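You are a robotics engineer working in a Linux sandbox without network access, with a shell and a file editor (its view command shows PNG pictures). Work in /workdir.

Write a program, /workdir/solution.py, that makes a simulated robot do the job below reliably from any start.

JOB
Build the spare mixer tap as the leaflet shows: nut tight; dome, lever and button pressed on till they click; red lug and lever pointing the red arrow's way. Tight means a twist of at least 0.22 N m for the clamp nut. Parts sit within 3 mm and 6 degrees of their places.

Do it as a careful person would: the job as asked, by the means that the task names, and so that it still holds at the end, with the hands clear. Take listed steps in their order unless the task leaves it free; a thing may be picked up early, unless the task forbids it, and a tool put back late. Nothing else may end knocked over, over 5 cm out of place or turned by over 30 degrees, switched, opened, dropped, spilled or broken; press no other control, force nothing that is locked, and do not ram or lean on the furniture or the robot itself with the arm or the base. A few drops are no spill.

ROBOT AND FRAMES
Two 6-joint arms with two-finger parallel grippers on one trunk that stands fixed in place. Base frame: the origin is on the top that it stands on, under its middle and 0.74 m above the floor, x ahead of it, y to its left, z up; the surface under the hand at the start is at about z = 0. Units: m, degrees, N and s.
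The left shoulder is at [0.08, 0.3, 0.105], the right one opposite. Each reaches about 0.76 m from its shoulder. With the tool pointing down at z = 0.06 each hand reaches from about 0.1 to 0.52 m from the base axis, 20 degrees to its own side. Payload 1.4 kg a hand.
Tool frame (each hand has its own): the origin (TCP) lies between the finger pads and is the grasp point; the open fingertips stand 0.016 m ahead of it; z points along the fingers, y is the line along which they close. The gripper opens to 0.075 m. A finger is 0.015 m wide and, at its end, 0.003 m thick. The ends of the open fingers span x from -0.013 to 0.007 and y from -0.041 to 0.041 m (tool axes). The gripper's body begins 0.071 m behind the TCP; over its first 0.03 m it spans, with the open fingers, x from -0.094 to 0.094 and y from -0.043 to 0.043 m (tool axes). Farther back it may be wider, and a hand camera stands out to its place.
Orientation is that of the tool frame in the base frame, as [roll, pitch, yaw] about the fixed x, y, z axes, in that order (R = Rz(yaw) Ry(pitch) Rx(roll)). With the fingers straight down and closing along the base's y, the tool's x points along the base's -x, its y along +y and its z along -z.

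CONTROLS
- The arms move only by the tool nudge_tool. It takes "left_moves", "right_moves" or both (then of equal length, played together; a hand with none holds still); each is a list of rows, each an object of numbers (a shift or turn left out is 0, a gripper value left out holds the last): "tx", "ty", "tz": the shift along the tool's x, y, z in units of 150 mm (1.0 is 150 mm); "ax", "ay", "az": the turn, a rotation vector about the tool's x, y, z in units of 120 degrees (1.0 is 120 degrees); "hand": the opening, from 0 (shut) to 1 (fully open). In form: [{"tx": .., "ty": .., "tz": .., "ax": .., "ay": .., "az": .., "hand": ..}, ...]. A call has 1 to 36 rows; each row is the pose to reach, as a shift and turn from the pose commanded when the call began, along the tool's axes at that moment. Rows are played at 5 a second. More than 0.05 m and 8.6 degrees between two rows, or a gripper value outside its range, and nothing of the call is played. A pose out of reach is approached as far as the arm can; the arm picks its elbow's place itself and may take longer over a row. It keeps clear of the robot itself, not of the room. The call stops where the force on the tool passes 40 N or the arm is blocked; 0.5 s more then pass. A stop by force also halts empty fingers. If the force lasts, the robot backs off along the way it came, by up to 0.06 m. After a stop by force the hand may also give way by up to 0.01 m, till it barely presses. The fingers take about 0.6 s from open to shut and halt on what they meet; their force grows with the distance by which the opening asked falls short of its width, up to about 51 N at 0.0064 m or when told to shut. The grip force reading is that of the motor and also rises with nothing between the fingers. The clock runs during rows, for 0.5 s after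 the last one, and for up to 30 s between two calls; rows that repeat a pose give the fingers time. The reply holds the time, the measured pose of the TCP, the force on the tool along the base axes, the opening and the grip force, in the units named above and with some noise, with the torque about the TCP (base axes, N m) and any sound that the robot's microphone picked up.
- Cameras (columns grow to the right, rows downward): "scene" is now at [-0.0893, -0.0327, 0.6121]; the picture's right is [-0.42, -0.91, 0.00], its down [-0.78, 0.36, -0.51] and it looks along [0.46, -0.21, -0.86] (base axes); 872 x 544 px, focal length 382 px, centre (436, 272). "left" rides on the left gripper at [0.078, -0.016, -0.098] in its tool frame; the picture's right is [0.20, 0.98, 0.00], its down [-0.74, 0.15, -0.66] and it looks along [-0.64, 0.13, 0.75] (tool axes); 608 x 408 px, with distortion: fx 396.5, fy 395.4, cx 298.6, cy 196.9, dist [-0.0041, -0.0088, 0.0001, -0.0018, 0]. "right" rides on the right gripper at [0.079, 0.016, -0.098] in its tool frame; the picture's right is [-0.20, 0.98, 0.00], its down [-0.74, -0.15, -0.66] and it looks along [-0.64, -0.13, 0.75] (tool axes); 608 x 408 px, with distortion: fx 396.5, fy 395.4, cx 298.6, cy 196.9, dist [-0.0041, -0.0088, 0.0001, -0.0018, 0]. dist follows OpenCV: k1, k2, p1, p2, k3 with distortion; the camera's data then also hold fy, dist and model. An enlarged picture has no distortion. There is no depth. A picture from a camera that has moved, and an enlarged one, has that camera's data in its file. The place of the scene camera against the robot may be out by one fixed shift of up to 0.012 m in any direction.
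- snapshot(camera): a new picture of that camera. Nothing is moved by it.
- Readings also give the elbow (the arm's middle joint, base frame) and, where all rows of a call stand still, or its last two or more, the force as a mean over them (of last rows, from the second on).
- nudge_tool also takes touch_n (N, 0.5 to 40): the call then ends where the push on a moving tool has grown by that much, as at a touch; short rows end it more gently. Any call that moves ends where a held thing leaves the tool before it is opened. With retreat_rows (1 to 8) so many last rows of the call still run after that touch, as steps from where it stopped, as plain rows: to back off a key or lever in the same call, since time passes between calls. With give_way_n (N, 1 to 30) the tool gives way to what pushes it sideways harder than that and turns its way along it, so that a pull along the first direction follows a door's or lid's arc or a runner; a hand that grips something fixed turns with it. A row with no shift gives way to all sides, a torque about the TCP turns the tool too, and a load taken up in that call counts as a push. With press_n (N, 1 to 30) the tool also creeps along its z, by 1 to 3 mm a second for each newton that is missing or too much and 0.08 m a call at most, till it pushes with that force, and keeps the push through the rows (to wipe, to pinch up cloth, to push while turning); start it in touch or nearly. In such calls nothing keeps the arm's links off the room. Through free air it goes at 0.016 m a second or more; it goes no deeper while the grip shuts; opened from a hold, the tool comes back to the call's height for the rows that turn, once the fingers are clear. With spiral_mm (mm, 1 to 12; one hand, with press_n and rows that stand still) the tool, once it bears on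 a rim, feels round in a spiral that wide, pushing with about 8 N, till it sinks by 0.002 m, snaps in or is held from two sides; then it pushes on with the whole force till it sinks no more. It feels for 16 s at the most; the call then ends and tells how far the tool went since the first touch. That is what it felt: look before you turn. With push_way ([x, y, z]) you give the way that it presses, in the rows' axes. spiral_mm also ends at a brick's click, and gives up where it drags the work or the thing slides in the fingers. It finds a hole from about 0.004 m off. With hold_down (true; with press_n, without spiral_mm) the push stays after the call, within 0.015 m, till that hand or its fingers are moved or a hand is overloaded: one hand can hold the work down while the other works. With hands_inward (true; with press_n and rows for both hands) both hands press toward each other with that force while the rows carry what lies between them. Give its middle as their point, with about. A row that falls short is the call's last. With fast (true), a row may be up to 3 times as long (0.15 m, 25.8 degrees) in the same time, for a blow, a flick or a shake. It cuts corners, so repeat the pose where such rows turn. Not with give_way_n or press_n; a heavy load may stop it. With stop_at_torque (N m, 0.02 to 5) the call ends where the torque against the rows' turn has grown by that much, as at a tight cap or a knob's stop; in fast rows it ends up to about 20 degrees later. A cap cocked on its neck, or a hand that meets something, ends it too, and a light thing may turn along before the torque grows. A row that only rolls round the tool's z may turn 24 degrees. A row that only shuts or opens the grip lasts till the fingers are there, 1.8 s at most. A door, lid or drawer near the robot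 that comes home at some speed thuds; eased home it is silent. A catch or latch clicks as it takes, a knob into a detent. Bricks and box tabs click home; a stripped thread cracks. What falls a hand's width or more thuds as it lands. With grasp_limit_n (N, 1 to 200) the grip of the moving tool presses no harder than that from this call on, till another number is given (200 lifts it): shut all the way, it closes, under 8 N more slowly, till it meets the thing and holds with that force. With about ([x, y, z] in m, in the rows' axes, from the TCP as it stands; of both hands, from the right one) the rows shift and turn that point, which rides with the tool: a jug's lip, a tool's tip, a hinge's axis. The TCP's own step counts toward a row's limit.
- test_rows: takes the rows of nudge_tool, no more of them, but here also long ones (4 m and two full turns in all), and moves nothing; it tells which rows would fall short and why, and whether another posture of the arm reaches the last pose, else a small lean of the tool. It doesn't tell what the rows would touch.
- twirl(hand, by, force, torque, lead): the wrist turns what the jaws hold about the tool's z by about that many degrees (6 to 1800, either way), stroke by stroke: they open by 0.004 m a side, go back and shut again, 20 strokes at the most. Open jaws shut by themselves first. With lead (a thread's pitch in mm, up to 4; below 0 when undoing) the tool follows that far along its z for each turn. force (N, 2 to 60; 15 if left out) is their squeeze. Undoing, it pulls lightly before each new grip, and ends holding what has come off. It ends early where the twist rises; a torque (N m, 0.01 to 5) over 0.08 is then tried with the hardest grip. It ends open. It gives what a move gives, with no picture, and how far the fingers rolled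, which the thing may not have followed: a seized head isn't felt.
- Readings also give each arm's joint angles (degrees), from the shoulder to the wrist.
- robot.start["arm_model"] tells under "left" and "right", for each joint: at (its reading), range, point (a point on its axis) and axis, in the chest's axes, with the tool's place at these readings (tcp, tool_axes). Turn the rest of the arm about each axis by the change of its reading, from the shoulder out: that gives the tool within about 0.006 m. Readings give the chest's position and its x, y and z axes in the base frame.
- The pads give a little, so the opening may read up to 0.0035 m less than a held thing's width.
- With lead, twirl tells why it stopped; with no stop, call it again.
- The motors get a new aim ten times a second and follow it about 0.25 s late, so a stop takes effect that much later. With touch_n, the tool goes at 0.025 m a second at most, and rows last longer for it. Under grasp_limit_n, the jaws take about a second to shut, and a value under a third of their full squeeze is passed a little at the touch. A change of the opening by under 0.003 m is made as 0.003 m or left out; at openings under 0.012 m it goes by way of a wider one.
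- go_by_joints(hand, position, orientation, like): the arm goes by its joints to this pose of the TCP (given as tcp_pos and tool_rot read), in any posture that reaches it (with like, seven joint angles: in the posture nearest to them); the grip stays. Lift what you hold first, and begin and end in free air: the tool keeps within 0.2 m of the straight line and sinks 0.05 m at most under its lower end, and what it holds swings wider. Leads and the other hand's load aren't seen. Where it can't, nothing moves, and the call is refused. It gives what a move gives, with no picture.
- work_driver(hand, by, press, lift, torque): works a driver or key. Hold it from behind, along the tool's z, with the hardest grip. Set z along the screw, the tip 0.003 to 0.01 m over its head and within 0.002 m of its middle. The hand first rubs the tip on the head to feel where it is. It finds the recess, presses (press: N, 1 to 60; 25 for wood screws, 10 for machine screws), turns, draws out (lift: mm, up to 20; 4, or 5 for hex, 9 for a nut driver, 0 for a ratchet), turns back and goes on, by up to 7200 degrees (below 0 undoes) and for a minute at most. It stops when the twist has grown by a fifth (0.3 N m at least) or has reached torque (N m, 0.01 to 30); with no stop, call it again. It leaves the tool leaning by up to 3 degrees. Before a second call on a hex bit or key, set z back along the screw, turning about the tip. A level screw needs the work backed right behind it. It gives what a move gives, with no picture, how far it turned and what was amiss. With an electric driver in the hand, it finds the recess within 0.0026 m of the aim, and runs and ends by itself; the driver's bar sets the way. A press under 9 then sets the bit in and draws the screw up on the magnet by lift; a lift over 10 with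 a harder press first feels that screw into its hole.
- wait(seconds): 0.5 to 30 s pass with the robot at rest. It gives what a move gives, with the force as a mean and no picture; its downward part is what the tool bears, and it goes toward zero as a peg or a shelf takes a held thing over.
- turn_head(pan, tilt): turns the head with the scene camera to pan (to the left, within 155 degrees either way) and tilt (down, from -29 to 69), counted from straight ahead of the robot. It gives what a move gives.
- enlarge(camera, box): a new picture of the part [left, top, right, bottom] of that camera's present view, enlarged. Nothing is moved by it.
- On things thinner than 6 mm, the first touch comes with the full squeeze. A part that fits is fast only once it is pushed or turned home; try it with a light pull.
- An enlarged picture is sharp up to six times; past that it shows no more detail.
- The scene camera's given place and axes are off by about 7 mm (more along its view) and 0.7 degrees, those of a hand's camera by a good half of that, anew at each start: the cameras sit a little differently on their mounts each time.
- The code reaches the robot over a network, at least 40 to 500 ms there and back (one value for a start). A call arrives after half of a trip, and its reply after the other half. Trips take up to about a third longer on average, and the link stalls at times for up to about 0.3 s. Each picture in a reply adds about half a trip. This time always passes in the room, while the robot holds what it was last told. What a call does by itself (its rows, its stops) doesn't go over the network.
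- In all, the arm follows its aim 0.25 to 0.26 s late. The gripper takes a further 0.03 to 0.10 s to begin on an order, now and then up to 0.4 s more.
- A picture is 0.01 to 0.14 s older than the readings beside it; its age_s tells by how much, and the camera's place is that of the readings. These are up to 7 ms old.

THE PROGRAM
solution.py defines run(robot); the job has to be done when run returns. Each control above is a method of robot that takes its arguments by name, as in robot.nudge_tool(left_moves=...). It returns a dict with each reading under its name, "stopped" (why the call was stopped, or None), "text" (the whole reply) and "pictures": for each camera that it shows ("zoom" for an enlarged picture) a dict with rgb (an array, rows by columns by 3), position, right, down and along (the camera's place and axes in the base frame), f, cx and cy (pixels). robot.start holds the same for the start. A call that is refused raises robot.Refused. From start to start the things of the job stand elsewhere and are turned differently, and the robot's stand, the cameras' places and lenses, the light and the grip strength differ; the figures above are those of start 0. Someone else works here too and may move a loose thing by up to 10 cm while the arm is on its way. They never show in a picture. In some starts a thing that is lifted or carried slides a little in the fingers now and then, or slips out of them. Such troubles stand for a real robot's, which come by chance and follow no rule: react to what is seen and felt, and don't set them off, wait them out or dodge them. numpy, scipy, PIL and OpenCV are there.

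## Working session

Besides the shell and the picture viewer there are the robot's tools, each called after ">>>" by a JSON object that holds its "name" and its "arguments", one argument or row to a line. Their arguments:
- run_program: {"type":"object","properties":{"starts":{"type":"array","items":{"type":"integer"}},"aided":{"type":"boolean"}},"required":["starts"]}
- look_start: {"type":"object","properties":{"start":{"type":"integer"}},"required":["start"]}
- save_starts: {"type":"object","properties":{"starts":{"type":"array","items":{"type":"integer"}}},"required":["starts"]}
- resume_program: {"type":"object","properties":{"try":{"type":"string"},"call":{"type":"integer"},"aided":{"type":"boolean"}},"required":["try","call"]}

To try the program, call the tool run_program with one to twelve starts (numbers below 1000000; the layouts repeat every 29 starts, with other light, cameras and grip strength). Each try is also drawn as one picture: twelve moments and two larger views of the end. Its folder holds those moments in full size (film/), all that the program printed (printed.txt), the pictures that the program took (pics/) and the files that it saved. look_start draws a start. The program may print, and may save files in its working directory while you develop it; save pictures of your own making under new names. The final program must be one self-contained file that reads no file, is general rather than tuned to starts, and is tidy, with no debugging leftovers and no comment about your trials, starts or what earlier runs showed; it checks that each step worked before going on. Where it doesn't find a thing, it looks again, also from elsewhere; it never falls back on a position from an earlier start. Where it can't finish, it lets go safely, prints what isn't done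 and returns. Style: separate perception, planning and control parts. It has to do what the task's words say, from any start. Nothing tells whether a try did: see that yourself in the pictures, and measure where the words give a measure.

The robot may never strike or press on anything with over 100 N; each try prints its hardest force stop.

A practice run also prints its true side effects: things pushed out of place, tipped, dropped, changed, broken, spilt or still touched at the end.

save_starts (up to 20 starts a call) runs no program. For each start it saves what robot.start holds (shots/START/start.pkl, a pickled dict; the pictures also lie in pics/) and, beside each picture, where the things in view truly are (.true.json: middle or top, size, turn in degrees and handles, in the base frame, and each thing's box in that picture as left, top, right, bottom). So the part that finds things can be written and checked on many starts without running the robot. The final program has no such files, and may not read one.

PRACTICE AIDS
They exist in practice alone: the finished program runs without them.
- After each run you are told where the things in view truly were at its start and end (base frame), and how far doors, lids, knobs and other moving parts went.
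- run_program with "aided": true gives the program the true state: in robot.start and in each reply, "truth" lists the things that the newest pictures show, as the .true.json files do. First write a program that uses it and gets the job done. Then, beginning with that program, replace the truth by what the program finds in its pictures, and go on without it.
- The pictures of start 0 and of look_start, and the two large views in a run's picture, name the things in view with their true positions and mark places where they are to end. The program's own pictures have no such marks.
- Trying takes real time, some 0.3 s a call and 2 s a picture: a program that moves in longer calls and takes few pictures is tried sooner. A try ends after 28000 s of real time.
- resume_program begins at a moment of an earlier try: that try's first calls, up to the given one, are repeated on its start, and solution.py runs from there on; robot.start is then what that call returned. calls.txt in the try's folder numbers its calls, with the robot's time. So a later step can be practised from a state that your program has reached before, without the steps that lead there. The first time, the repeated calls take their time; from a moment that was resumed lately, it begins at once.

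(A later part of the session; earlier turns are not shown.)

```bash
cd /workdir; sed -n 60,197p src/a_geometry.py; sed -n 1,128p src/b_shapes.py
```

```text
    return np.asarray(points) @ T[:3, :3].T + T[:3, 3]


def carried(T, points):
    """The points (n x 3) under each pose of a stack."""
    return points @ np.swapaxes(T[..., :3, :3], -1, -2) + T[..., None, :3, 3]


def moved(T, x):
    """T shifted and turned about its own origin, along the axes of its parent frame."""
    D = twist(x)
    return pose(T[:3, 3] + D[:3, 3], D[:3, :3] @ T[:3, :3])


def offset(A, B):
    """The six numbers with which moved() takes A to B."""
    return np.r_[B[:3, 3] - A[:3, 3], Rotation.from_matrix(B[:3, :3] @ A[:3, :3].T).as_rotvec()]


def raised(T, height):
    """Poses moved straight up, each by its own height or all by the same."""
    return T + np.multiply.outer(height, shift(z=1) - np.eye(4))


def unit(v):
    return v / (np.linalg.norm(v, axis=-1, keepdims=True) + 1e-12)


def norm(v):
    return float(np.linalg.norm(v))


def wrap(a):
    return (a + math.pi) % (2 * math.pi) - math.pi


def yaw_of(T):
    return math.atan2(T[1, 0] - T[0, 1], T[0, 0] + T[1, 1])


def tilt_of(T):
    return math.acos(min(1.0, max(-1.0, T[2, 2])))


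class Mesh:
    """Closed or open triangle surface that knows which of its edges show in a picture."""

    def __init__(self, vertices, faces, lines=(), crease=50 * DEG):
        self.vertices, self.faces = np.array(vertices, float), np.array(faces, int).reshape(-1, 3)
        a, b, c = self.vertices[self.faces].transpose(1, 0, 2)
        self.normals = unit(np.cross(b - a, c - a))
        owners = {}
        for k, face in enumerate(self.faces.tolist()):
            for i in range(3):
                owners.setdefault(tuple(sorted((face[i], face[i - 1]))), []).append(k)
        self.edges = np.array(list(owners), int).reshape(-1, 2)
        self.sides = np.array([(o[0], o[-1]) for o in owners.values()], int).reshape(-1, 2)
        bend = (self.normals[self.sides[:, 0]] * self.normals[self.sides[:, 1]]).sum(1)
        drawn = {tuple(sorted(line)) for line in lines}
        self.sharp = (bend < math.cos(crease)) | np.array([e in drawn for e in owners])

    def __add__(self, other):
        both = object.__new__(Mesh)
        count = len(self.vertices)
        both.vertices = np.vstack([self.vertices, other.vertices])
        both.faces = np.vstack([self.faces, other.faces + count])
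        both.normals = np.vstack([self.normals, other.normals])
        both.edges = np.vstack([self.edges, other.edges + count])
        both.sides = np.vstack([self.sides, other.sides + len(self.faces)])
        both.sharp = np.r_[self.sharp, other.sharp]
        return both

    def at(self, T):
        placed = object.__new__(Mesh)
        placed.__dict__.update(self.__dict__, vertices=apply(T, self.vertices), normals=self.normals @ T[:3, :3].T)
        return placed

    def facing(self, eye):
        return ((eye - self.vertices[self.faces[:, 0]]) * self.normals).sum(1) > 0

    def outline(self, eye):
        """Vertex pairs of the creases and contours that face the eye."""
        front = self.facing(eye)[self.sides]
        return self.edges[(front[:, 0] != front[:, 1]) | (self.sharp & front.any(1))]

    def hides(self, eye, points, gap=0.8 * MM):
        """Which of the points lie behind this surface, seen from the eye."""
        a, b, c = (self.vertices[self.faces[self.facing(eye)]] - eye).transpose(1, 0, 2)
        rays = points - eye
        volume = (a * np.cross(b, c)).sum(1)
        u, v, w = (rays.astype(np.float32) @ (np.cross(p, q) / volume[:, None]).T.astype(np.float32)
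                   for p, q in ((b, c), (c, a), (a, b)))
        beyond = 1 + gap / np.linalg.norm(rays, axis=1, keepdims=True)
        return ((u > 1e-5) & (v > 1e-5) & (w > 1e-5) & (u + v + w > beyond)).any(1)


def loft(loops, drawn=(), caps=True, crease=50 * DEG):
    """Skin over loops of equal length, each anticlockwise seen from the next; drawn loops always show."""
    count = len(loops[0])
    faces = []
    for base in range(0, count * (len(loops) - 1), count):
        for i in range(count):
            j = (i + 1) % count
            faces += [(base + i, base + j, base + count + j), (base + i, base + count + j, base + count + i)]
    if caps:
        last = count * (len(loops) - 1)
        for i in range(1, count - 1):
            faces += [(0, i + 1, i), (last, last + i, last + i + 1)]
    lines = [(k * count + i, k * count + (i + 1) % count) for k in drawn for i in range(count)]
    return Mesh(np.vstack(loops), faces, lines, crease)


def lathe(profile, drawn=(), caps=True, sides=40, crease=50 * DEG):
    """Turned body from (radius, height) pairs in millimetres, outside upward and inside downward."""
    a = np.arange(sides) * 2 * math.pi / sides
    grow = MM * (1 + (math.pi / sides) ** 2 / 3)
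    return loft([np.c_[r * grow * np.cos(a), r * grow * np.sin(a), np.full(sides, z * MM)] for r, z in profile],
                drawn, caps, crease)


def prism(outline, low, high):
    """Upright prism over a convex anticlockwise outline, in millimetres."""
    return loft([np.c_[outline, np.full(len(outline), z)] * MM for z in (low, high)])


def box(x0, x1, y0, y1, z0, z1):
    return prism([(x0, y0), (x1, y0), (x1, y1), (x0, y1)], z0, z1)


def hull(points, crease=25 * DEG):
    """Convex body round points in millimetres."""
    points = np.array(points, float) * MM
    body = ConvexHull(points)
    faces = body.simplices.copy()
    a, b, c = points[faces].transpose(1, 0, 2)
    flipped = (np.cross(b - a, c - a) * body.equations[:, :3]).sum(1) < 0
    faces[flipped] = faces[flipped, ::-1]
    return Mesh(points, faces, crease=crease)


# ======================================================================================
# SHAPES of the parts, the fixtures and the fingers, in millimetres
# A part's frame has its origin under its axis and x toward its lug, handle or nozzle.
# ======================================================================================

def block(x0, x1, y0, y1, z0, z1, rounding=0.0):
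    """Solid for collision tests: (pose, half sizes, radius of the upright corners)."""
    low, high = np.array([x0, y0, z0]) * MM, np.array([x1, y1, z1]) * MM
    return pose((low + high) / 2), (high - low) / 2, rounding * MM


def disc(radius, z0, z1, x=0.0, y=0.0):
    return block(x - radius, x + radius, y - radius, y + radius, z0, z1, radius)


def rod(a, b, radius):
    """Round solid between two (x, z) points."""
    (x0, z0), (x1, z1) = a, b
    T = shift((x0 + x1) / 2 * MM, 0, (z0 + z1) / 2 * MM) @ turn_y(math.atan2(x1 - x0, z1 - z0))
    return T, np.array([radius, radius, math.hypot(x1 - x0, z1 - z0) / 2 + 1]) * MM, radius * MM


def placed(solids, T):
    return [(T @ where, half, rounding) for where, half, rounding in solids]


def stadium(half_width, half_length):
    a = np.linspace(0, math.pi, 17)
    end = np.c_[half_width * np.cos(a), half_length - half_width + half_width * np.sin(a)]
    return np.vstack([end, -end])


def slab(levels):
    """Plate with round ends, from (half width, half length, height) levels."""
    return loft([np.c_[stadium(w, n), np.full(34, z)] * MM for w, n, z in levels], crease=60 * DEG)


def hole(radius, top, y=0.0):
    """Rim of a hole in a flat face."""
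    return lathe([(radius + 0.3, top + 0.05), (radius, top + 0.05)], drawn=(1,), caps=False).at(shift(y=y * MM))


def pipe(path, hub, sides=20):
    """Bent pipe along (x, z, radius) stations that grows out of an upright hub of that radius."""
    path = np.array(path, float)
    runs = unit(np.diff(path[:, :2], axis=0))
    tangents = unit(np.vstack([runs[:1], runs[1:] + runs[:-1], runs[-1:]]))
    a = np.arange(sides) * 2 * math.pi / sides
    loops = [np.c_[x - tz * r * np.sin(a), r * np.cos(a), z + tx * r * np.sin(a)]
             for (x, z, r), (tx, tz) in zip(path, tangents)]
    loops[0] += np.outer(np.sqrt(hub ** 2 - loops[0][:, 1] ** 2) - loops[0][:, 0], (1, 0, runs[0, 1] / runs[0, 0]))
    return loft([loop * MM for loop in loops], caps=False, crease=70 * DEG)


class Shape:
    """What a thing looks like (mesh) and what it is in the way of (solids)."""

    def __init__(self, name, mesh, solids, weight=0.0, balance=(0, 0, 0)):
        self.name, self.mesh, self.solids = name, mesh, solids
        self.weight, self.balance = weight, np.array(balance) * MM
        self.top = float(mesh.vertices[:, 2].max())
        self.middle = (mesh.vertices.min(0) + mesh.vertices.max(0)) / 2
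        self.radius = float(np.linalg.norm(mesh.vertices - self.middle, axis=1).max())
        self.skin = np.vstack([skin_of(solid) for solid in solids])


def skin_of(solid, spacing=0.025):
    """Points spread over the rims of a solid."""
    T, half, rounding = solid
    a = np.arange(8) * math.pi / 4 + math.pi / 8
    way = np.c_[np.cos(a), np.sin(a)]
    corners = np.sign(way) * (half[:2] - rounding) + way * rounding
    rim = np.vstack([np.linspace(p, q, max(1, int(norm(p - q) / spacing)), endpoint=False)
                     for p, q in zip(corners, np.roll(corners, 1, axis=0))])
    heights = np.linspace(-half[2], half[2], 2 + int(1.25 * half[2] / spacing))
    return apply(T, np.vstack([np.c_[rim, np.full(len(rim), z)] for z in heights]))


DECK = 40.9
POST_TOP = 127.0
PIN_Y = 95.75
SPOUT_PATH = [(24, 20.9, 11.2), (62, 51.0, 11.8), (100, 83.5, 13.1), (120, 97.6, 13.6), (140, 106.5, 15.6),
              (156, 111.8, 17.4), (164.5, 111.0, 17.8), (170.7, 105.6, 17.3), (177.9, 92.5, 16.6)]


def board_mesh():
    mesh = box(-80, 80, -150, 150, 4.3, DECK) + lathe(
        [(18.75, DECK), (18.75, 68.2), (18.75, 70.7), (18.75, 97.3), (18.75, 99.7), (18.75, 112.3), (17.8, 113.3),
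         (17.8, 124.2), (16.5, POST_TOP), (14.9, POST_TOP), (14.3, 126.2), (14.3, 102)],
        drawn=(1, 2, 3, 4, 10), crease=80 * DEG)
    for side in (-1, 1):
        mesh += box(13.8, 17.6, *sorted((side * 3.6, side * 6.0)), 113.1, 127.2)
        mesh += lathe([(2.77, DECK), (2.77, DECK + 6.7), (1.2, DECK + 10.7)], sides=12).at(shift(y=side * PIN_Y * MM))
    arrow = np.array([(53.5, -11, DECK + 0.1), (73.5, 0, DECK + 0.1), (53.5, 11, DECK + 0.1)]) * MM
    return mesh + Mesh(arrow, [(0, 1, 2)], [(0, 1), (1, 2), (0, 2)])


def lever_mesh():
    hub = lathe([(16.7, 0), (18, 1.2), (18, 17.2), (16.07, 21.4), (3.93, 22.3), (3.93, 25.7), (2.94, 27.4)],
                drawn=(3,), crease=70 * DEG)
    section = np.array([(-1, -1.65), (-0.9, -2.28), (0.9, -2.28), (1, -1.65), (1, 1.65), (0.9, 2.28), (-0.9, 2.28), (-1, 1.65)])
    loops = [np.c_[np.full(8, x), section * (half, 1)] * MM for x, half in ((0, 7.63), (49.4, 6.25), (54.8, 3.95))]
    return hub + loft(loops, crease=75 * DEG).at(shift(15 * MM, 0, 15.4 * MM) @ turn_y(-16.8 * DEG))


LEAFLET_FACE = shift(-91 * MM, 0, 5 * MM) @ turn_y(30 * DEG)


def leaflet_mesh():
    """The leaning sheet with its printed frame, on its foot."""
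    def frame(x, y, low, high):
        return Mesh(np.array([(x, y, low), (x, -y, low), (x, -y, high), (x, y, high)]) * MM,
                    [(0, 1, 2), (0, 2, 3)], [(0, 1), (1, 2), (2, 3), (0, 3)])

    return (frame(0, 210, 0, 297) + frame(-0.1, 201.5, 7, 267)).at(LEAFLET_FACE) + box(-96, 96, -210, 210, 0, 4)


BOARD = Shape("board", board_mesh(),
              [block(-80, 80, -150, 150, 0, DECK), disc(18.75, DECK, POST_TOP),
               disc(3, DECK, DECK + 11, y=PIN_Y), disc(3, DECK, DECK + 11, y=-PIN_Y)])
LEAFLET = Shape("leaflet", leaflet_mesh(),
                placed([block(-6, 30, -213, 213, -8, 300)], LEAFLET_FACE) + [block(-20, 98, -213, 213, 0, 150)])
STAND = Shape("spout stand", box(-36, 194, -36, 36, 0, 14) + lathe([(18.8, 14), (18.8, 52), (15.5, 56.5)], crease=80 * DEG),
              [block(-36, 194, -36, 36, 0, 14), disc(18.8, 14, 57)])
REST = Shape("plate rest", box(-85, 85, 55, 69, 0, 13.5) + box(-85, 85, -69, -55, 0, 13.5) + box(-6, 6, -55, 55, 0, 5),
             [block(-85, 85, 55, 70, 0, 14), block(-85, 85, -70, -55, 0, 14), block(-6, 6, -55, 55, 0, 6)])
```

```bash
cd /workdir; wc -l src/*.py; ls dev | head -100; ls runs | tail -15
```

```text
   197 src/a_geometry.py
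   176 src/b_shapes.py
   184 src/c_vision.py
   182 src/d_kinematics.py
   302 src/e_finding.py
   150 src/e_locating.py
   677 src/f_planning.py
   229 src/g_control.py
   365 src/h_skills.py
   233 src/i_survey.py
   192 src/j_job.py
  2887 total
bias.py
bl1.py
board1.py
board2.py
brdz.py
brdz2.py
brdz3.py
ca1.py
ca2.py
ca3.py
cal.txt
cal2.pkl
col1.py
common.py
ctl0.py
det1.py
det2.py
do1.py
ed.py
errm.py
exp1.py
exp10.py
exp2.py
exp3.py
exp4.py
exp5.py
exp6.py
exp7.py
exp8.py
exp8s.py
fake.py
fing.py
fing2.py
fing3.py
hooks.py
hs1.py
id1.py
id2.py
it2.py
k0.py
kin.py
lib.py
lv1.py
lv2.py
lv3.py
lv4.py
mats.pkl
mats.py
mkcal.py
mkset.py
mksp.py
mont.py
oor.py
oor2.py
oor3.py
p.py
pathb.py
plan1.py
pr1.py
pr2.py
pr3.py
pr4.py
pr5.py
pr6.py
pr7.py
pr8.py
pr9.py
pre.py
q.py
rep.py
selfc.py
selfc2.py
set
show.py
showc.py
shp1.py
shp2.py
shp3.py
shp4.py
shp5.py
sl2.py
slips.py
st1.py
sup1.py
t.py
v.py
wall1.py
why.py
why2.py
why3.py
why4.py
020_start55
021_start84
022_start43
022_start44
022_start46
022_start47
022_start49
022_start50
022_start52
022_start53
022_start54
022_start56
022_start57
022_start58
023_start0
```

```bash
cd /workdir; cat src/j_job.py; cat dev/exp8.py dev/hooks.py
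```

```text
# ======================================================================================
# THE JOB: the leaflet's steps in their order, each checked and tried again where it failed
# ======================================================================================

ATTEMPTS = 12


class Job:
    def __init__(self, robot):
        self.worker = Worker(robot)
        self.room, self.hands, self.surveyor = self.worker.room, self.worker.hands, Surveyor(self.worker)
        self.steps, self.done = leaflet_steps(), 0
        self.spout_step = next(step for step in self.steps if step.shape is SPOUT)

    def persist(self, action, *arguments):
        """Tries an action till it works, clearing up after each mishap."""
        for _ in range(3):
            try:
                return action(*arguments)
            except Trouble as trouble:
                self.recover(trouble)
        return action(*arguments)

    def holder(self):
        return next((hand for hand in self.hands.values() if hand.load is not None), None)

    def free_hands(self, keep=False):
        """Parks the hands, and sets down what they hold unless it is to be kept."""
        for _ in range(4):
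            try:
                for hand in self.hands.values():
                    if np.abs(hand.goal - PARKED[hand.side]).max() > 3 * DEG:
                        self.worker.withdraw(hand)
                if self.holder() and not keep:
                    self.worker.park(but=self.holder())
                    self.put_down(self.holder())
                return self.worker.park()
            except Trouble as trouble:
                print(f"While clearing up, {trouble}.")

    def recover(self, trouble, step=None, keep=False):
        """Frees the hands after a mishap and looks round again, at need also with the hands' cameras."""
        print(f"Trying again, as {trouble}.")
        self.free_hands(keep)
        try:
            self.surveyor.survey(step)
            if step and not self.room.all(step.shape):
                self.surveyor.search_by_hand([step.shape])
        except Trouble as more:
            print(f"While looking round, {more}.")
            self.free_hands(keep)

    def put_down(self, hand):
        step = next(step for step in self.steps if step.shape is hand.load.shape)
        self.worker.set_down(hand, plan_put_down(self.room, self.worker.space(hand), hand.load, step,
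                                                 inv(hand.held), hand.opening()))

    def prepare(self):
        self.worker.unfold()
        self.persist(self.surveyor.survey)
        for hand in self.hands.values():
            self.persist(self.worker.calibrate, hand)
            self.persist(self.worker.park)
        self.persist(self.surveyor.search_by_hand, [step.shape for step in self.steps])

    def fetch(self, step, fines):
        """Gets a part of this step into a hand, and by way of the mat if need be, so that it can go home."""
        for _ in range(5):
            under_spout = apply(self.room.board.T, (0.13, 0, 0))
            plans = [(plan_carry(self.room, thing, step, fines), thing) for thing in self.room.all(step.shape)]
            if not plans:
                raise Missing(f"the {step.shape.name} was not found")
            carry, thing = min(plans, key=lambda plan: plan[0].cost - 99 * self.room.on_tap(plan[1].T)
                               - 5 * (norm(plan[1].T[:3, 3] - under_spout) < 0.13))
            if not np.isfinite(carry.cost):
                thing.lost = True
                raise Trouble(f"the {step.shape.name} cannot be taken where it lies")
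            hand, grips = self.hands[carry.side], step.grasps.T
            alike = np.einsum("nij,ij->n", grips[:, :3, :3], grips[carry.grasp, :3, :3]) > 2.85
            self.worker.park(but=hand)
            try:
                if not self.worker.take(hand, thing, step, carry.grasp):
                    continue
            except Trouble as trouble:
                fines[carry.side] += alike * (1.0 if isinstance(trouble, Missing) else 4.0)
                raise
            if carry.spot is None:
                return hand
            self.worker.set_down(hand, carry.spot)
            self.worker.park()
            self.surveyor.survey(step)
        raise Trouble(f"no grasp brings the {step.shape.name} home")

    def seated(self, thing, step):
        """Whether the part shows on the tap at its height, level and turned the right way."""
        self.worker.park()
        if not self.surveyor.inspect(thing, step):
            return False
        T = inv(self.room.board.T) @ thing.T
        turned = np.abs(wrap(step.yaws - yaw_of(T))).min() if step.keyed else 0.0
        slack = 0.0045 if step.crown or step.shape is NUT else 0.0025
        return T[2, 3] < step.home + slack and tilt_of(T) < 5 * DEG and turned < 5 * DEG

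    def mount(self, step):
        """Brings one part home on the tap; returns it."""
        fines = {side: np.zeros(len(step.grasps.T)) for side in self.hands}
        self.surveyor.remember()
        for attempt in range(ATTEMPTS):
            try:
                for thing in self.surveyor.lying():
                    if attempt and thing.shape is step.shape and self.room.on_tap(thing.T) and self.seated(thing, step):
                        return thing
                if not self.holder():
                    self.make_way()
                hand = self.holder() or self.fetch(step, fines)
                thing, clicks = hand.load, self.worker.rig.clicks
                home = self.worker.slide_on(hand, step, self.worker.hover(hand, step, step.snug or attempt > 1))
                if step.crown:
                    self.worker.press(hand, home[:3, 3], clicks)
                self.worker.let_go(hand)
                if self.seated(thing, step):
                    return thing
                raise Trouble(f"the {step.shape.name} does not sit right")
            except Trouble as trouble:
                self.recover(trouble, step, keep=attempt % 2 == 0 and not isinstance(trouble, Awkward))
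        raise Trouble(f"the {step.shape.name} could not be fitted")

    def make_way(self):
        """Swivels the spout aside where it hinders the next step."""
        later = self.steps[self.done:]
        for spout in self.room.all(SPOUT, fitted=True):
            now = yaw_of(inv(self.room.board.T) @ spout.T)
            if later[0] is self.steps[self.steps.index(self.spout_step) + 1] or hindrance(self.room, spout, now, later[:1]) > 5:
                self.point_spout(best_spout_yaw(self.room, spout, later))

    def point_spout(self, yaw):
        """Swivels the spout till it shows pointing along that yaw from the arrow."""
        spout, aim, arrived = self.room.all(SPOUT, fitted=True)[0], yaw, False
        for attempt in range(7):
            self.worker.park()
            if not self.surveyor.inspect(spout, self.spout_step):
                raise Missing("the spout does not show on the tap")
            self.room.seat(spout, self.spout_step.home)
            miss = wrap(yaw_of(inv(self.room.board.T) @ spout.T) - yaw)
            if abs(miss) < (12 if yaw or self.done < len(self.steps) else 1.2 + 0.5 * attempt) * DEG:
                return
            aim -= arrived * np.clip(miss, -4 * DEG, 4 * DEG)
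            arrived = self.worker.swivel(spout, self.spout_step, aim)
        raise Trouble("the spout does not point the right way")

    def screw_down(self, nut, step, height):
        """Tightens the nut that was put on at that height."""
        self.worker.tighten(nut, step)
        self.worker.park()
        if self.surveyor.inspect(nut, step) and nut.T[2, 3] > max(height, step.home) - 0.002:
            raise Trouble("the nut has not gone down")
        self.room.seat(nut, step.home - THREAD_RUN)

    def click_home(self, thing, step):
        if not self.worker.press_on_top(thing, step):
            raise Trouble(f"the {step.shape.name} did not click")

    def build(self):
        for step in self.steps[self.done:]:
            clicks = self.worker.rig.clicks
            thing = self.mount(step)
            height = thing.T[2, 3]
            self.room.seat(thing, step.home)
            if step.shape is NUT:
                self.persist(self.screw_down, thing, step, height)
            if step.crown and self.worker.rig.clicks == clicks:
                self.persist(self.click_home, thing, step)
            self.done += 1
        self.persist(self.point_spout, 0.0)

    def give_up(self, trouble):
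        """Lets go safely and tells what is left to do."""
        self.free_hands()
        left = [step.shape.name for step in self.steps[self.done:]] or ["the spout's direction"]
        print(f"Stopped, as {trouble}. Not done: {', '.join(left)}.")


def run(robot):
    job = Job(robot)
    try:
        job.prepare()
        job.build()
        print("The tap is built.")
    except Trouble as trouble:
        job.give_up(trouble)
def run(robot): dev_main(robot,whole)


# ---------------- development hooks ----------------
import pickle, base64, zlib, traceback, time
np.set_printoptions(precision=2, suppress=True, linewidth=200)
LOG = []; CALLS = [0]; NOTES = []
OUT = open('out.txt', 'w'); _print = print
def print(*a, **k):
    _print(*a, file=OUT); OUT.flush()
    t = ' '.join(map(str, a))
    if t.startswith(('Trying again', 'While', 'Stopped', 'The tap is')): NOTES.append('%d %s' % (CALLS[0], t.replace('Trying again, as the ', '').replace('Trying again, as ', '')))
SHAPES = {s.name: s for s in (BOARD, GASKET, PLATE, SPOUT, RING, CARTRIDGE, NUT, DOME, LEVER, BUTTON, STAND, LEAFLET, REST)}
U6 = np.r_[[1e3] * 3, [1 / DEG] * 3]
_call = Rig.call
def _logged(self, name, **a):
    r = _call(self, name, **a); CALLS[0] += 1
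    e = {k: v for k, v in r.items() if k != 'pictures'}
    LOG.append(dict(n=CALLS[0], name=name, args=a, r=e))
    for c, p in r.get('pictures', {}).items():
        q = dict(p); q['rgb'] = cv2.imencode('.png', p['rgb'])[1]; LOG[-1]['pic'] = q
    x = [l for l in r['text'].split('\n') if l and not l.startswith(('left_', 'right_', 'chest', 'head', 'time', 'right joints', 'left joints', 'truth'))]
    if r['stopped'] or (x and name not in ('snapshot', 'enlarge')): print('  [%d %.1f] %s %s' % (CALLS[0], r['time_s'], r['stopped'], ' | '.join(x)[:300]))
    if self.readings['time_s'] > LIMIT: raise RuntimeError('dev time limit')
    return r
LIMIT = 1400
Rig.call = _logged
_pic = Hand.picture
def _picture(self, around=None):
    v = _pic(self, around); v.n = CALLS[0]
    LOG[-1].update(C=v.T, side=self.side, mount=self.arm.mount, q=self.q(), opening=self.opening(), world=world_of(WORKER[0]))
    return v
Hand.picture = _picture
WORKER = [None]
def world_of(w):
    return dict(things=[(t.shape.name, t.T, t.fitted) for t in w.room.things],
                loads={s: (w.room.things.index(h.load), h.held) for s, h in w.hands.items() if h.load in w.room.things})
def draw_fit(tag, *fits):
    view = fits[0].scene(fits[0].x)[0][0]; im = view.rgb.copy()
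    for f in fits:
        for t, hits in zip(getattr(f, 'traces', []), getattr(f, 'hits', [])):
            for p, h in zip(t.uv, hits):
                cv2.circle(im, (int(p[0] * 8), int(p[1] * 8)), 9, (0, 255, 255) if h else (255, 0, 255), -1, cv2.LINE_AA, 3)
    cv2.putText(im, '%d %s %s' % (CALLS[0], tag, ' '.join('%.2f' % f.support for f in fits)), (4, 18), 0, .6, (255, 255, 0), 2)
    cv2.imwrite('fit_%03d_%s.jpg' % (CALLS[0], tag), im[:, :, ::-1])
def wrap_fn(name, after):
    f = globals()[name]
    def g(*a, **k):
        r = f(*a, **k); after(r, *a, **k); return r
    globals()[name] = g
def wrap_method(cls, name, after=None, before=None):
    f = getattr(cls, name)
    def g(*a, **k):
        if before: before(*a, **k)
        r = f(*a, **k)
        if after: after(r, *a, **k)
        return r
    setattr(cls, name, g)
def now(): return '[%d %.0fs]' % (CALLS[0], WORKER[0].rig.readings['time_s'])
wrap_fn('sight_board', lambda r, *a: (print(now(), 'board', '%.2f' % r[1].support, r[1].count, r[1].x * U6), draw_fit('board', r[1])))
wrap_fn('best_front', lambda r, v, p, *a: (print(now(), 'front', p.shape.name, '%.2f' % r[1].support, r[1].count, r[0][:3, 3] * 1e3, '%.0f %.0f' % (yaw_of(r[0]) / DEG, tilt_of(r[0]) / DEG), r[1].x * U6), draw_fit('front', r[1])))
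wrap_fn('find_mount', lambda r, told, views: print(now(), 'mount', offset(told, r) * U6))
def save_state(w, tag):
    sv = JOB[0].surveyor
    st = dict(calls=CALLS[0], world=world_of(w), lost=[t.lost for t in w.room.things], room={k: v for k, v in w.room.__dict__.items() if k not in ('things', 'board', 'arms')},
              walls=w.room.walls, mat=w.room.mat, head={k: v for k, v in w.head.__dict__.items() if k != 'rig'}, done=JOB[0].done,
              surveyor=dict(mat_points=sv.mat_points, cells=sv.cells,odds=sv.odds),
              lenses={k: dict(v.__dict__, rgb=None, _slopes=None) for k, v in w.rig.lenses.items()},
              hands={s: ({k: v for k, v in h.__dict__.items() if k not in ('rig', 'arm', 'load')}, h.arm.__dict__) for s, h in w.hands.items()})
    pickle.dump(st, open('state_%03d_%s.pkl' % (CALLS[0], tag.replace(' ', '_')), 'wb'))
def load_state(w, blob):
    st = pickle.loads(zlib.decompress(base64.b64decode(blob))); CALLS[0] = st['calls']
    w.room.things = [Thing(SHAPES[n], T, f) for n, T, f in st['world']['things']]
    for t, l in zip(w.room.things, st['lost']): t.lost = l
    w.room.__dict__.update(st['room']); w.room.board = w.room.all(BOARD, True)[0]
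    JOB[0].surveyor.__dict__.update(st['surveyor']); JOB[0].done = st['done']
    for k, d in st['lenses'].items():
        w.rig.lenses[k] = object.__new__(View); w.rig.lenses[k].__dict__.update(d)
    w.head.__dict__.update(st['head'])
    for s, (h, a) in st['hands'].items():
        w.hands[s].__dict__.update(h); w.hands[s].arm.__dict__.update(a)
    for s, (i, h) in st['world']['loads'].items(): w.hands[s].load, w.hands[s].held = w.room.things[i], h
TRUE_SHAPES = {'mixer tap body': BOARD, 'deck gasket': GASKET, 'deck plate': PLATE, 'swivel spout': SPOUT, 'bearing ring': RING, 'tap cartridge': CARTRIDGE, 'clamp nut': NUT, 'dome cover': DOME, 'steel lever': LEVER, 'lever button': BUTTON, 'spout stand': STAND, 'leaflet': LEAFLET, 'plate rest': REST}
def truths(r):
    t = r.get('truth', []); return t['things'] if isinstance(t, dict) else t
def thing_of(t):
    sh = TRUE_SHAPES[t['name']]; yaw = t['yaw'] * DEG
    R = turn_z(yaw if sh in (STAND, REST) else yaw + 90 * DEG if sh is LEAFLET else yaw - 90 * DEG)
    mid = sh.middle
    if sh is SPOUT:
        mid = np.array([.0855, 0, .063]); R = R @ (turn_y(t['tilt'] * DEG) if t['tilt'] < 60 else turn_x(90 * DEG))
    T = pose(t['centre']) @ R @ pose(-mid)
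    if sh is not SPOUT and t['tilt'] < 3: T[2, 3] = t['foot_top_z'][0]
    return Thing(sh, T)
def show_truth(w, name=None):
    r = w.rig.call('snapshot', camera='scene')
    for t in truths(r):
        if t['name'] in TRUE_SHAPES and (name is None or TRUE_SHAPES[t['name']].name == name): print('   truth', t['name'], t['centre'], t['yaw'], t['tilt'], t['foot_top_z'], {k: v for k, v in t.items() if k not in ('name', 'centre', 'yaw', 'tilt', 'foot_top_z', 'box', 'size')})
def state(h, tag=''):
    print('  ', now(), tag, 'miss', offset(h.arm.tool(h.goal), h.tool()) * U6, 'F', h.reading('force'), 'M', h.reading('moment'), 'op %.1f' % (h.opening() * 1e3), h.reading('gripper_force'))
JOB=[None]
def dev_main(robot, body):
    if STATE:
        dummy = dict(rgb=np.zeros((4, 4, 3), np.uint8), f=1, cx=1, cy=1, right=(1, 0, 0), down=(0, 1, 0), along=(0, 0, 1), position=(0, 0, 0))
        robot.start['pictures'] = {k: dummy for k in ('left', 'right', 'scene')}
    job = JOB[0] = Job(robot); w = WORKER[0] = job.worker
    if STATE:
        load_state(w, STATE)
    try: body(job)
    except Exception: traceback.print_exc(file=OUT); NOTES.append('EXC ' + traceback.format_exc()[-120:])
    pickle.dump(LOG, open('log.pkl', 'wb'))
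    OUT.close()
    _print('done', job.done, ' | '.join(NOTES)[:500])

_watch = Head.picture
def _watched(self, around=None):
    v = _watch(self, around); v.n = CALLS[0]; w = WORKER[0]
    LOG[-1].update(C=v.T, side='scene', world=world_of(w), tools={s: (h.tool(), h.opening()) for s, h in w.hands.items()}, qs={s: h.q() for s, h in w.hands.items()})
    return v
Head.picture = _watched
wrap_fn('locate_held',lambda r,*a:(print(now(),'held %.2f'%r[1].support,r[1].count,r[1].x*U6),draw_fit('held',r[1])))
wrap_fn('locate_fit',lambda r,v,b,*a:print(now(),'tap',len(v),offset(b@shift(z=.13),r[0]@shift(z=.13))*U6,r[1] is not None))
wrap_fn('locate_tap',lambda r,v,*a:print(now(),'  tapfit %.2f'%r[1].support,r[1].count,r[1].x*U6))
def _tri(r,a,b,shape,held):
    r=r[0],r[2]
    print(now(),'TRI',shape.name,np.round(r[1].supports,2),r[1].count,r[1].x[:6]*U6,'depth %.2f'%(r[1].x[6]*1e3))
    if not hasattr(r[1],'traces'): return
    ims=[]
    for k,(view,_,_) in enumerate(r[1].scene(r[1].x)):
        im=view.rgb.copy()
        for p,h in zip(r[1].traces[k].uv,r[1].hits[k]):cv2.circle(im,(int(p[0]*8),int(p[1]*8)),9,(0,255,255) if h else (255,0,255),-1,cv2.LINE_AA,3)
        ims.append(cv2.resize(im,(608,408)))
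    cv2.imwrite('fit_%03d_tri.jpg'%CALLS[0],np.hstack(ims)[:,:,::-1])
wrap_fn('triangulate',_tri)
wrap_fn('witness_view',lambda r,*a:print(now(),'witness',None if r is None else r/DEG))
def _surveyed(r,s,*a):
    print('== survey',now(),'lack',[p.shape.name for p in s.lacking()],(s.odds>0).sum(),(s.odds>1).sum())
wrap_method(Surveyor,'survey',_surveyed)
wrap_method(Surveyor,'search_by_hand',_surveyed)
wrap_method(Surveyor,'forget',lambda r,s,t:print('   forget',t.shape.name,t.T[:3,3]*1e3))
wrap_method(Hand,'settle',lambda r,h,*a,**k:state(h,'settled'))
wrap_method(Hand,'fingers',lambda r,h,*a,**k:state(h,'fingers'))
def wrap_static(name,after):
    f=getattr(Worker,name)
    def g(*a,**k):
        r=f(*a,**k);after(r,*a,**k);return r
    setattr(Worker,name,staticmethod(g))
wrap_static('lower',lambda r,h,T,*a,**k:state(h,'lower to %.1f lag %.1f'%(T[2,3]*1e3,r*1e3)))
wrap_static('bear_down',lambda r,h,T,*a,**k:state(h,'bear %s at %.1f lag %.1f'%(np.array(a),T[2,3]*1e3,r*1e3)))
wrap_static('feel_round',lambda r,h,T,*a,**k:(state(h,'feel %s off %s'%(r,offset(T,h.part())*U6)),NOTES.append('%d feel %s %s'%(CALLS[0],h.load.shape.name[:4],r))))
wrap_method(Hand,'through',lambda r,h,*a,**k:state(h,'travel'))
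wrap_static('draw_tight',lambda r,h,*a,**k:state(h,'draw_tight %s'%r))
_follow=Hand.follow
def _followed(self,path,push=0.0,*a,**k):
    _follow(self,path,push,*a,**k)
    if np.linalg.norm((push+np.zeros(6))[:3])>5 or 'stop_at_torque' in k: state(self,'push %.0f'%np.linalg.norm(push[:3]))
Hand.follow=_followed

wrap_fn('locate_on_tap',lambda r,v,b,tap,sh,*a:(print(now(),'ontap',sh.name,'%.2f'%r[1].support,r[1].count,untwist(r[0])*U6),draw_fit('ontap',r[1])))
wrap_fn('plan_carry',lambda r,room,th,*a:print('==',now(),th.shape.name,th.T[:3,3]*1e3,r.side,'%.1f'%r.cost,r.grasp,None if r.spot is None else r.spot[:3,3]*1e3))
wrap_fn('best_spout_yaw',lambda r,*a:print('== spout yaw',r/DEG))
def _tr(w,name):
    if 'truth' in w.rig.readings:
        for t in truths(w.rig.readings):
            if t['name'] in TRUE_SHAPES and TRUE_SHAPES[t['name']].name==name: print('   truth', t['name'], t['centre'], t['yaw'], t['tilt'], t['foot_top_z'])
wrap_method(Surveyor,'inspect',lambda r,s,th,step,*a:_tr(s.worker,th.shape.name))
wrap_method(Job,'mount',before=lambda j,step:save_state(j.worker,step.shape.name))
wrap_method(Worker,'tighten',before=lambda w,*a:save_state(w,'tighten'))
wrap_method(Worker,'swivel',before=lambda w,sp,st,yaw:print('== swivel',now(),yaw_of(inv(w.room.board.T)@sp.T)/DEG,'to',yaw/DEG))
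wrap_method(Worker,'press_on_top',before=lambda w,*a:print('== press on top',now()))
def whole(job):
    try:
        if not STATE: job.prepare()
        job.build(); print('The tap is built.')
    except Trouble as trouble: job.give_up(trouble)

def _seated(home,w,h,step,home0):
    print('   BIAS',step.shape.name,'felt',offset(home0,h.part())*U6)
wrap_method(Worker,'slide_on',_seated)
```

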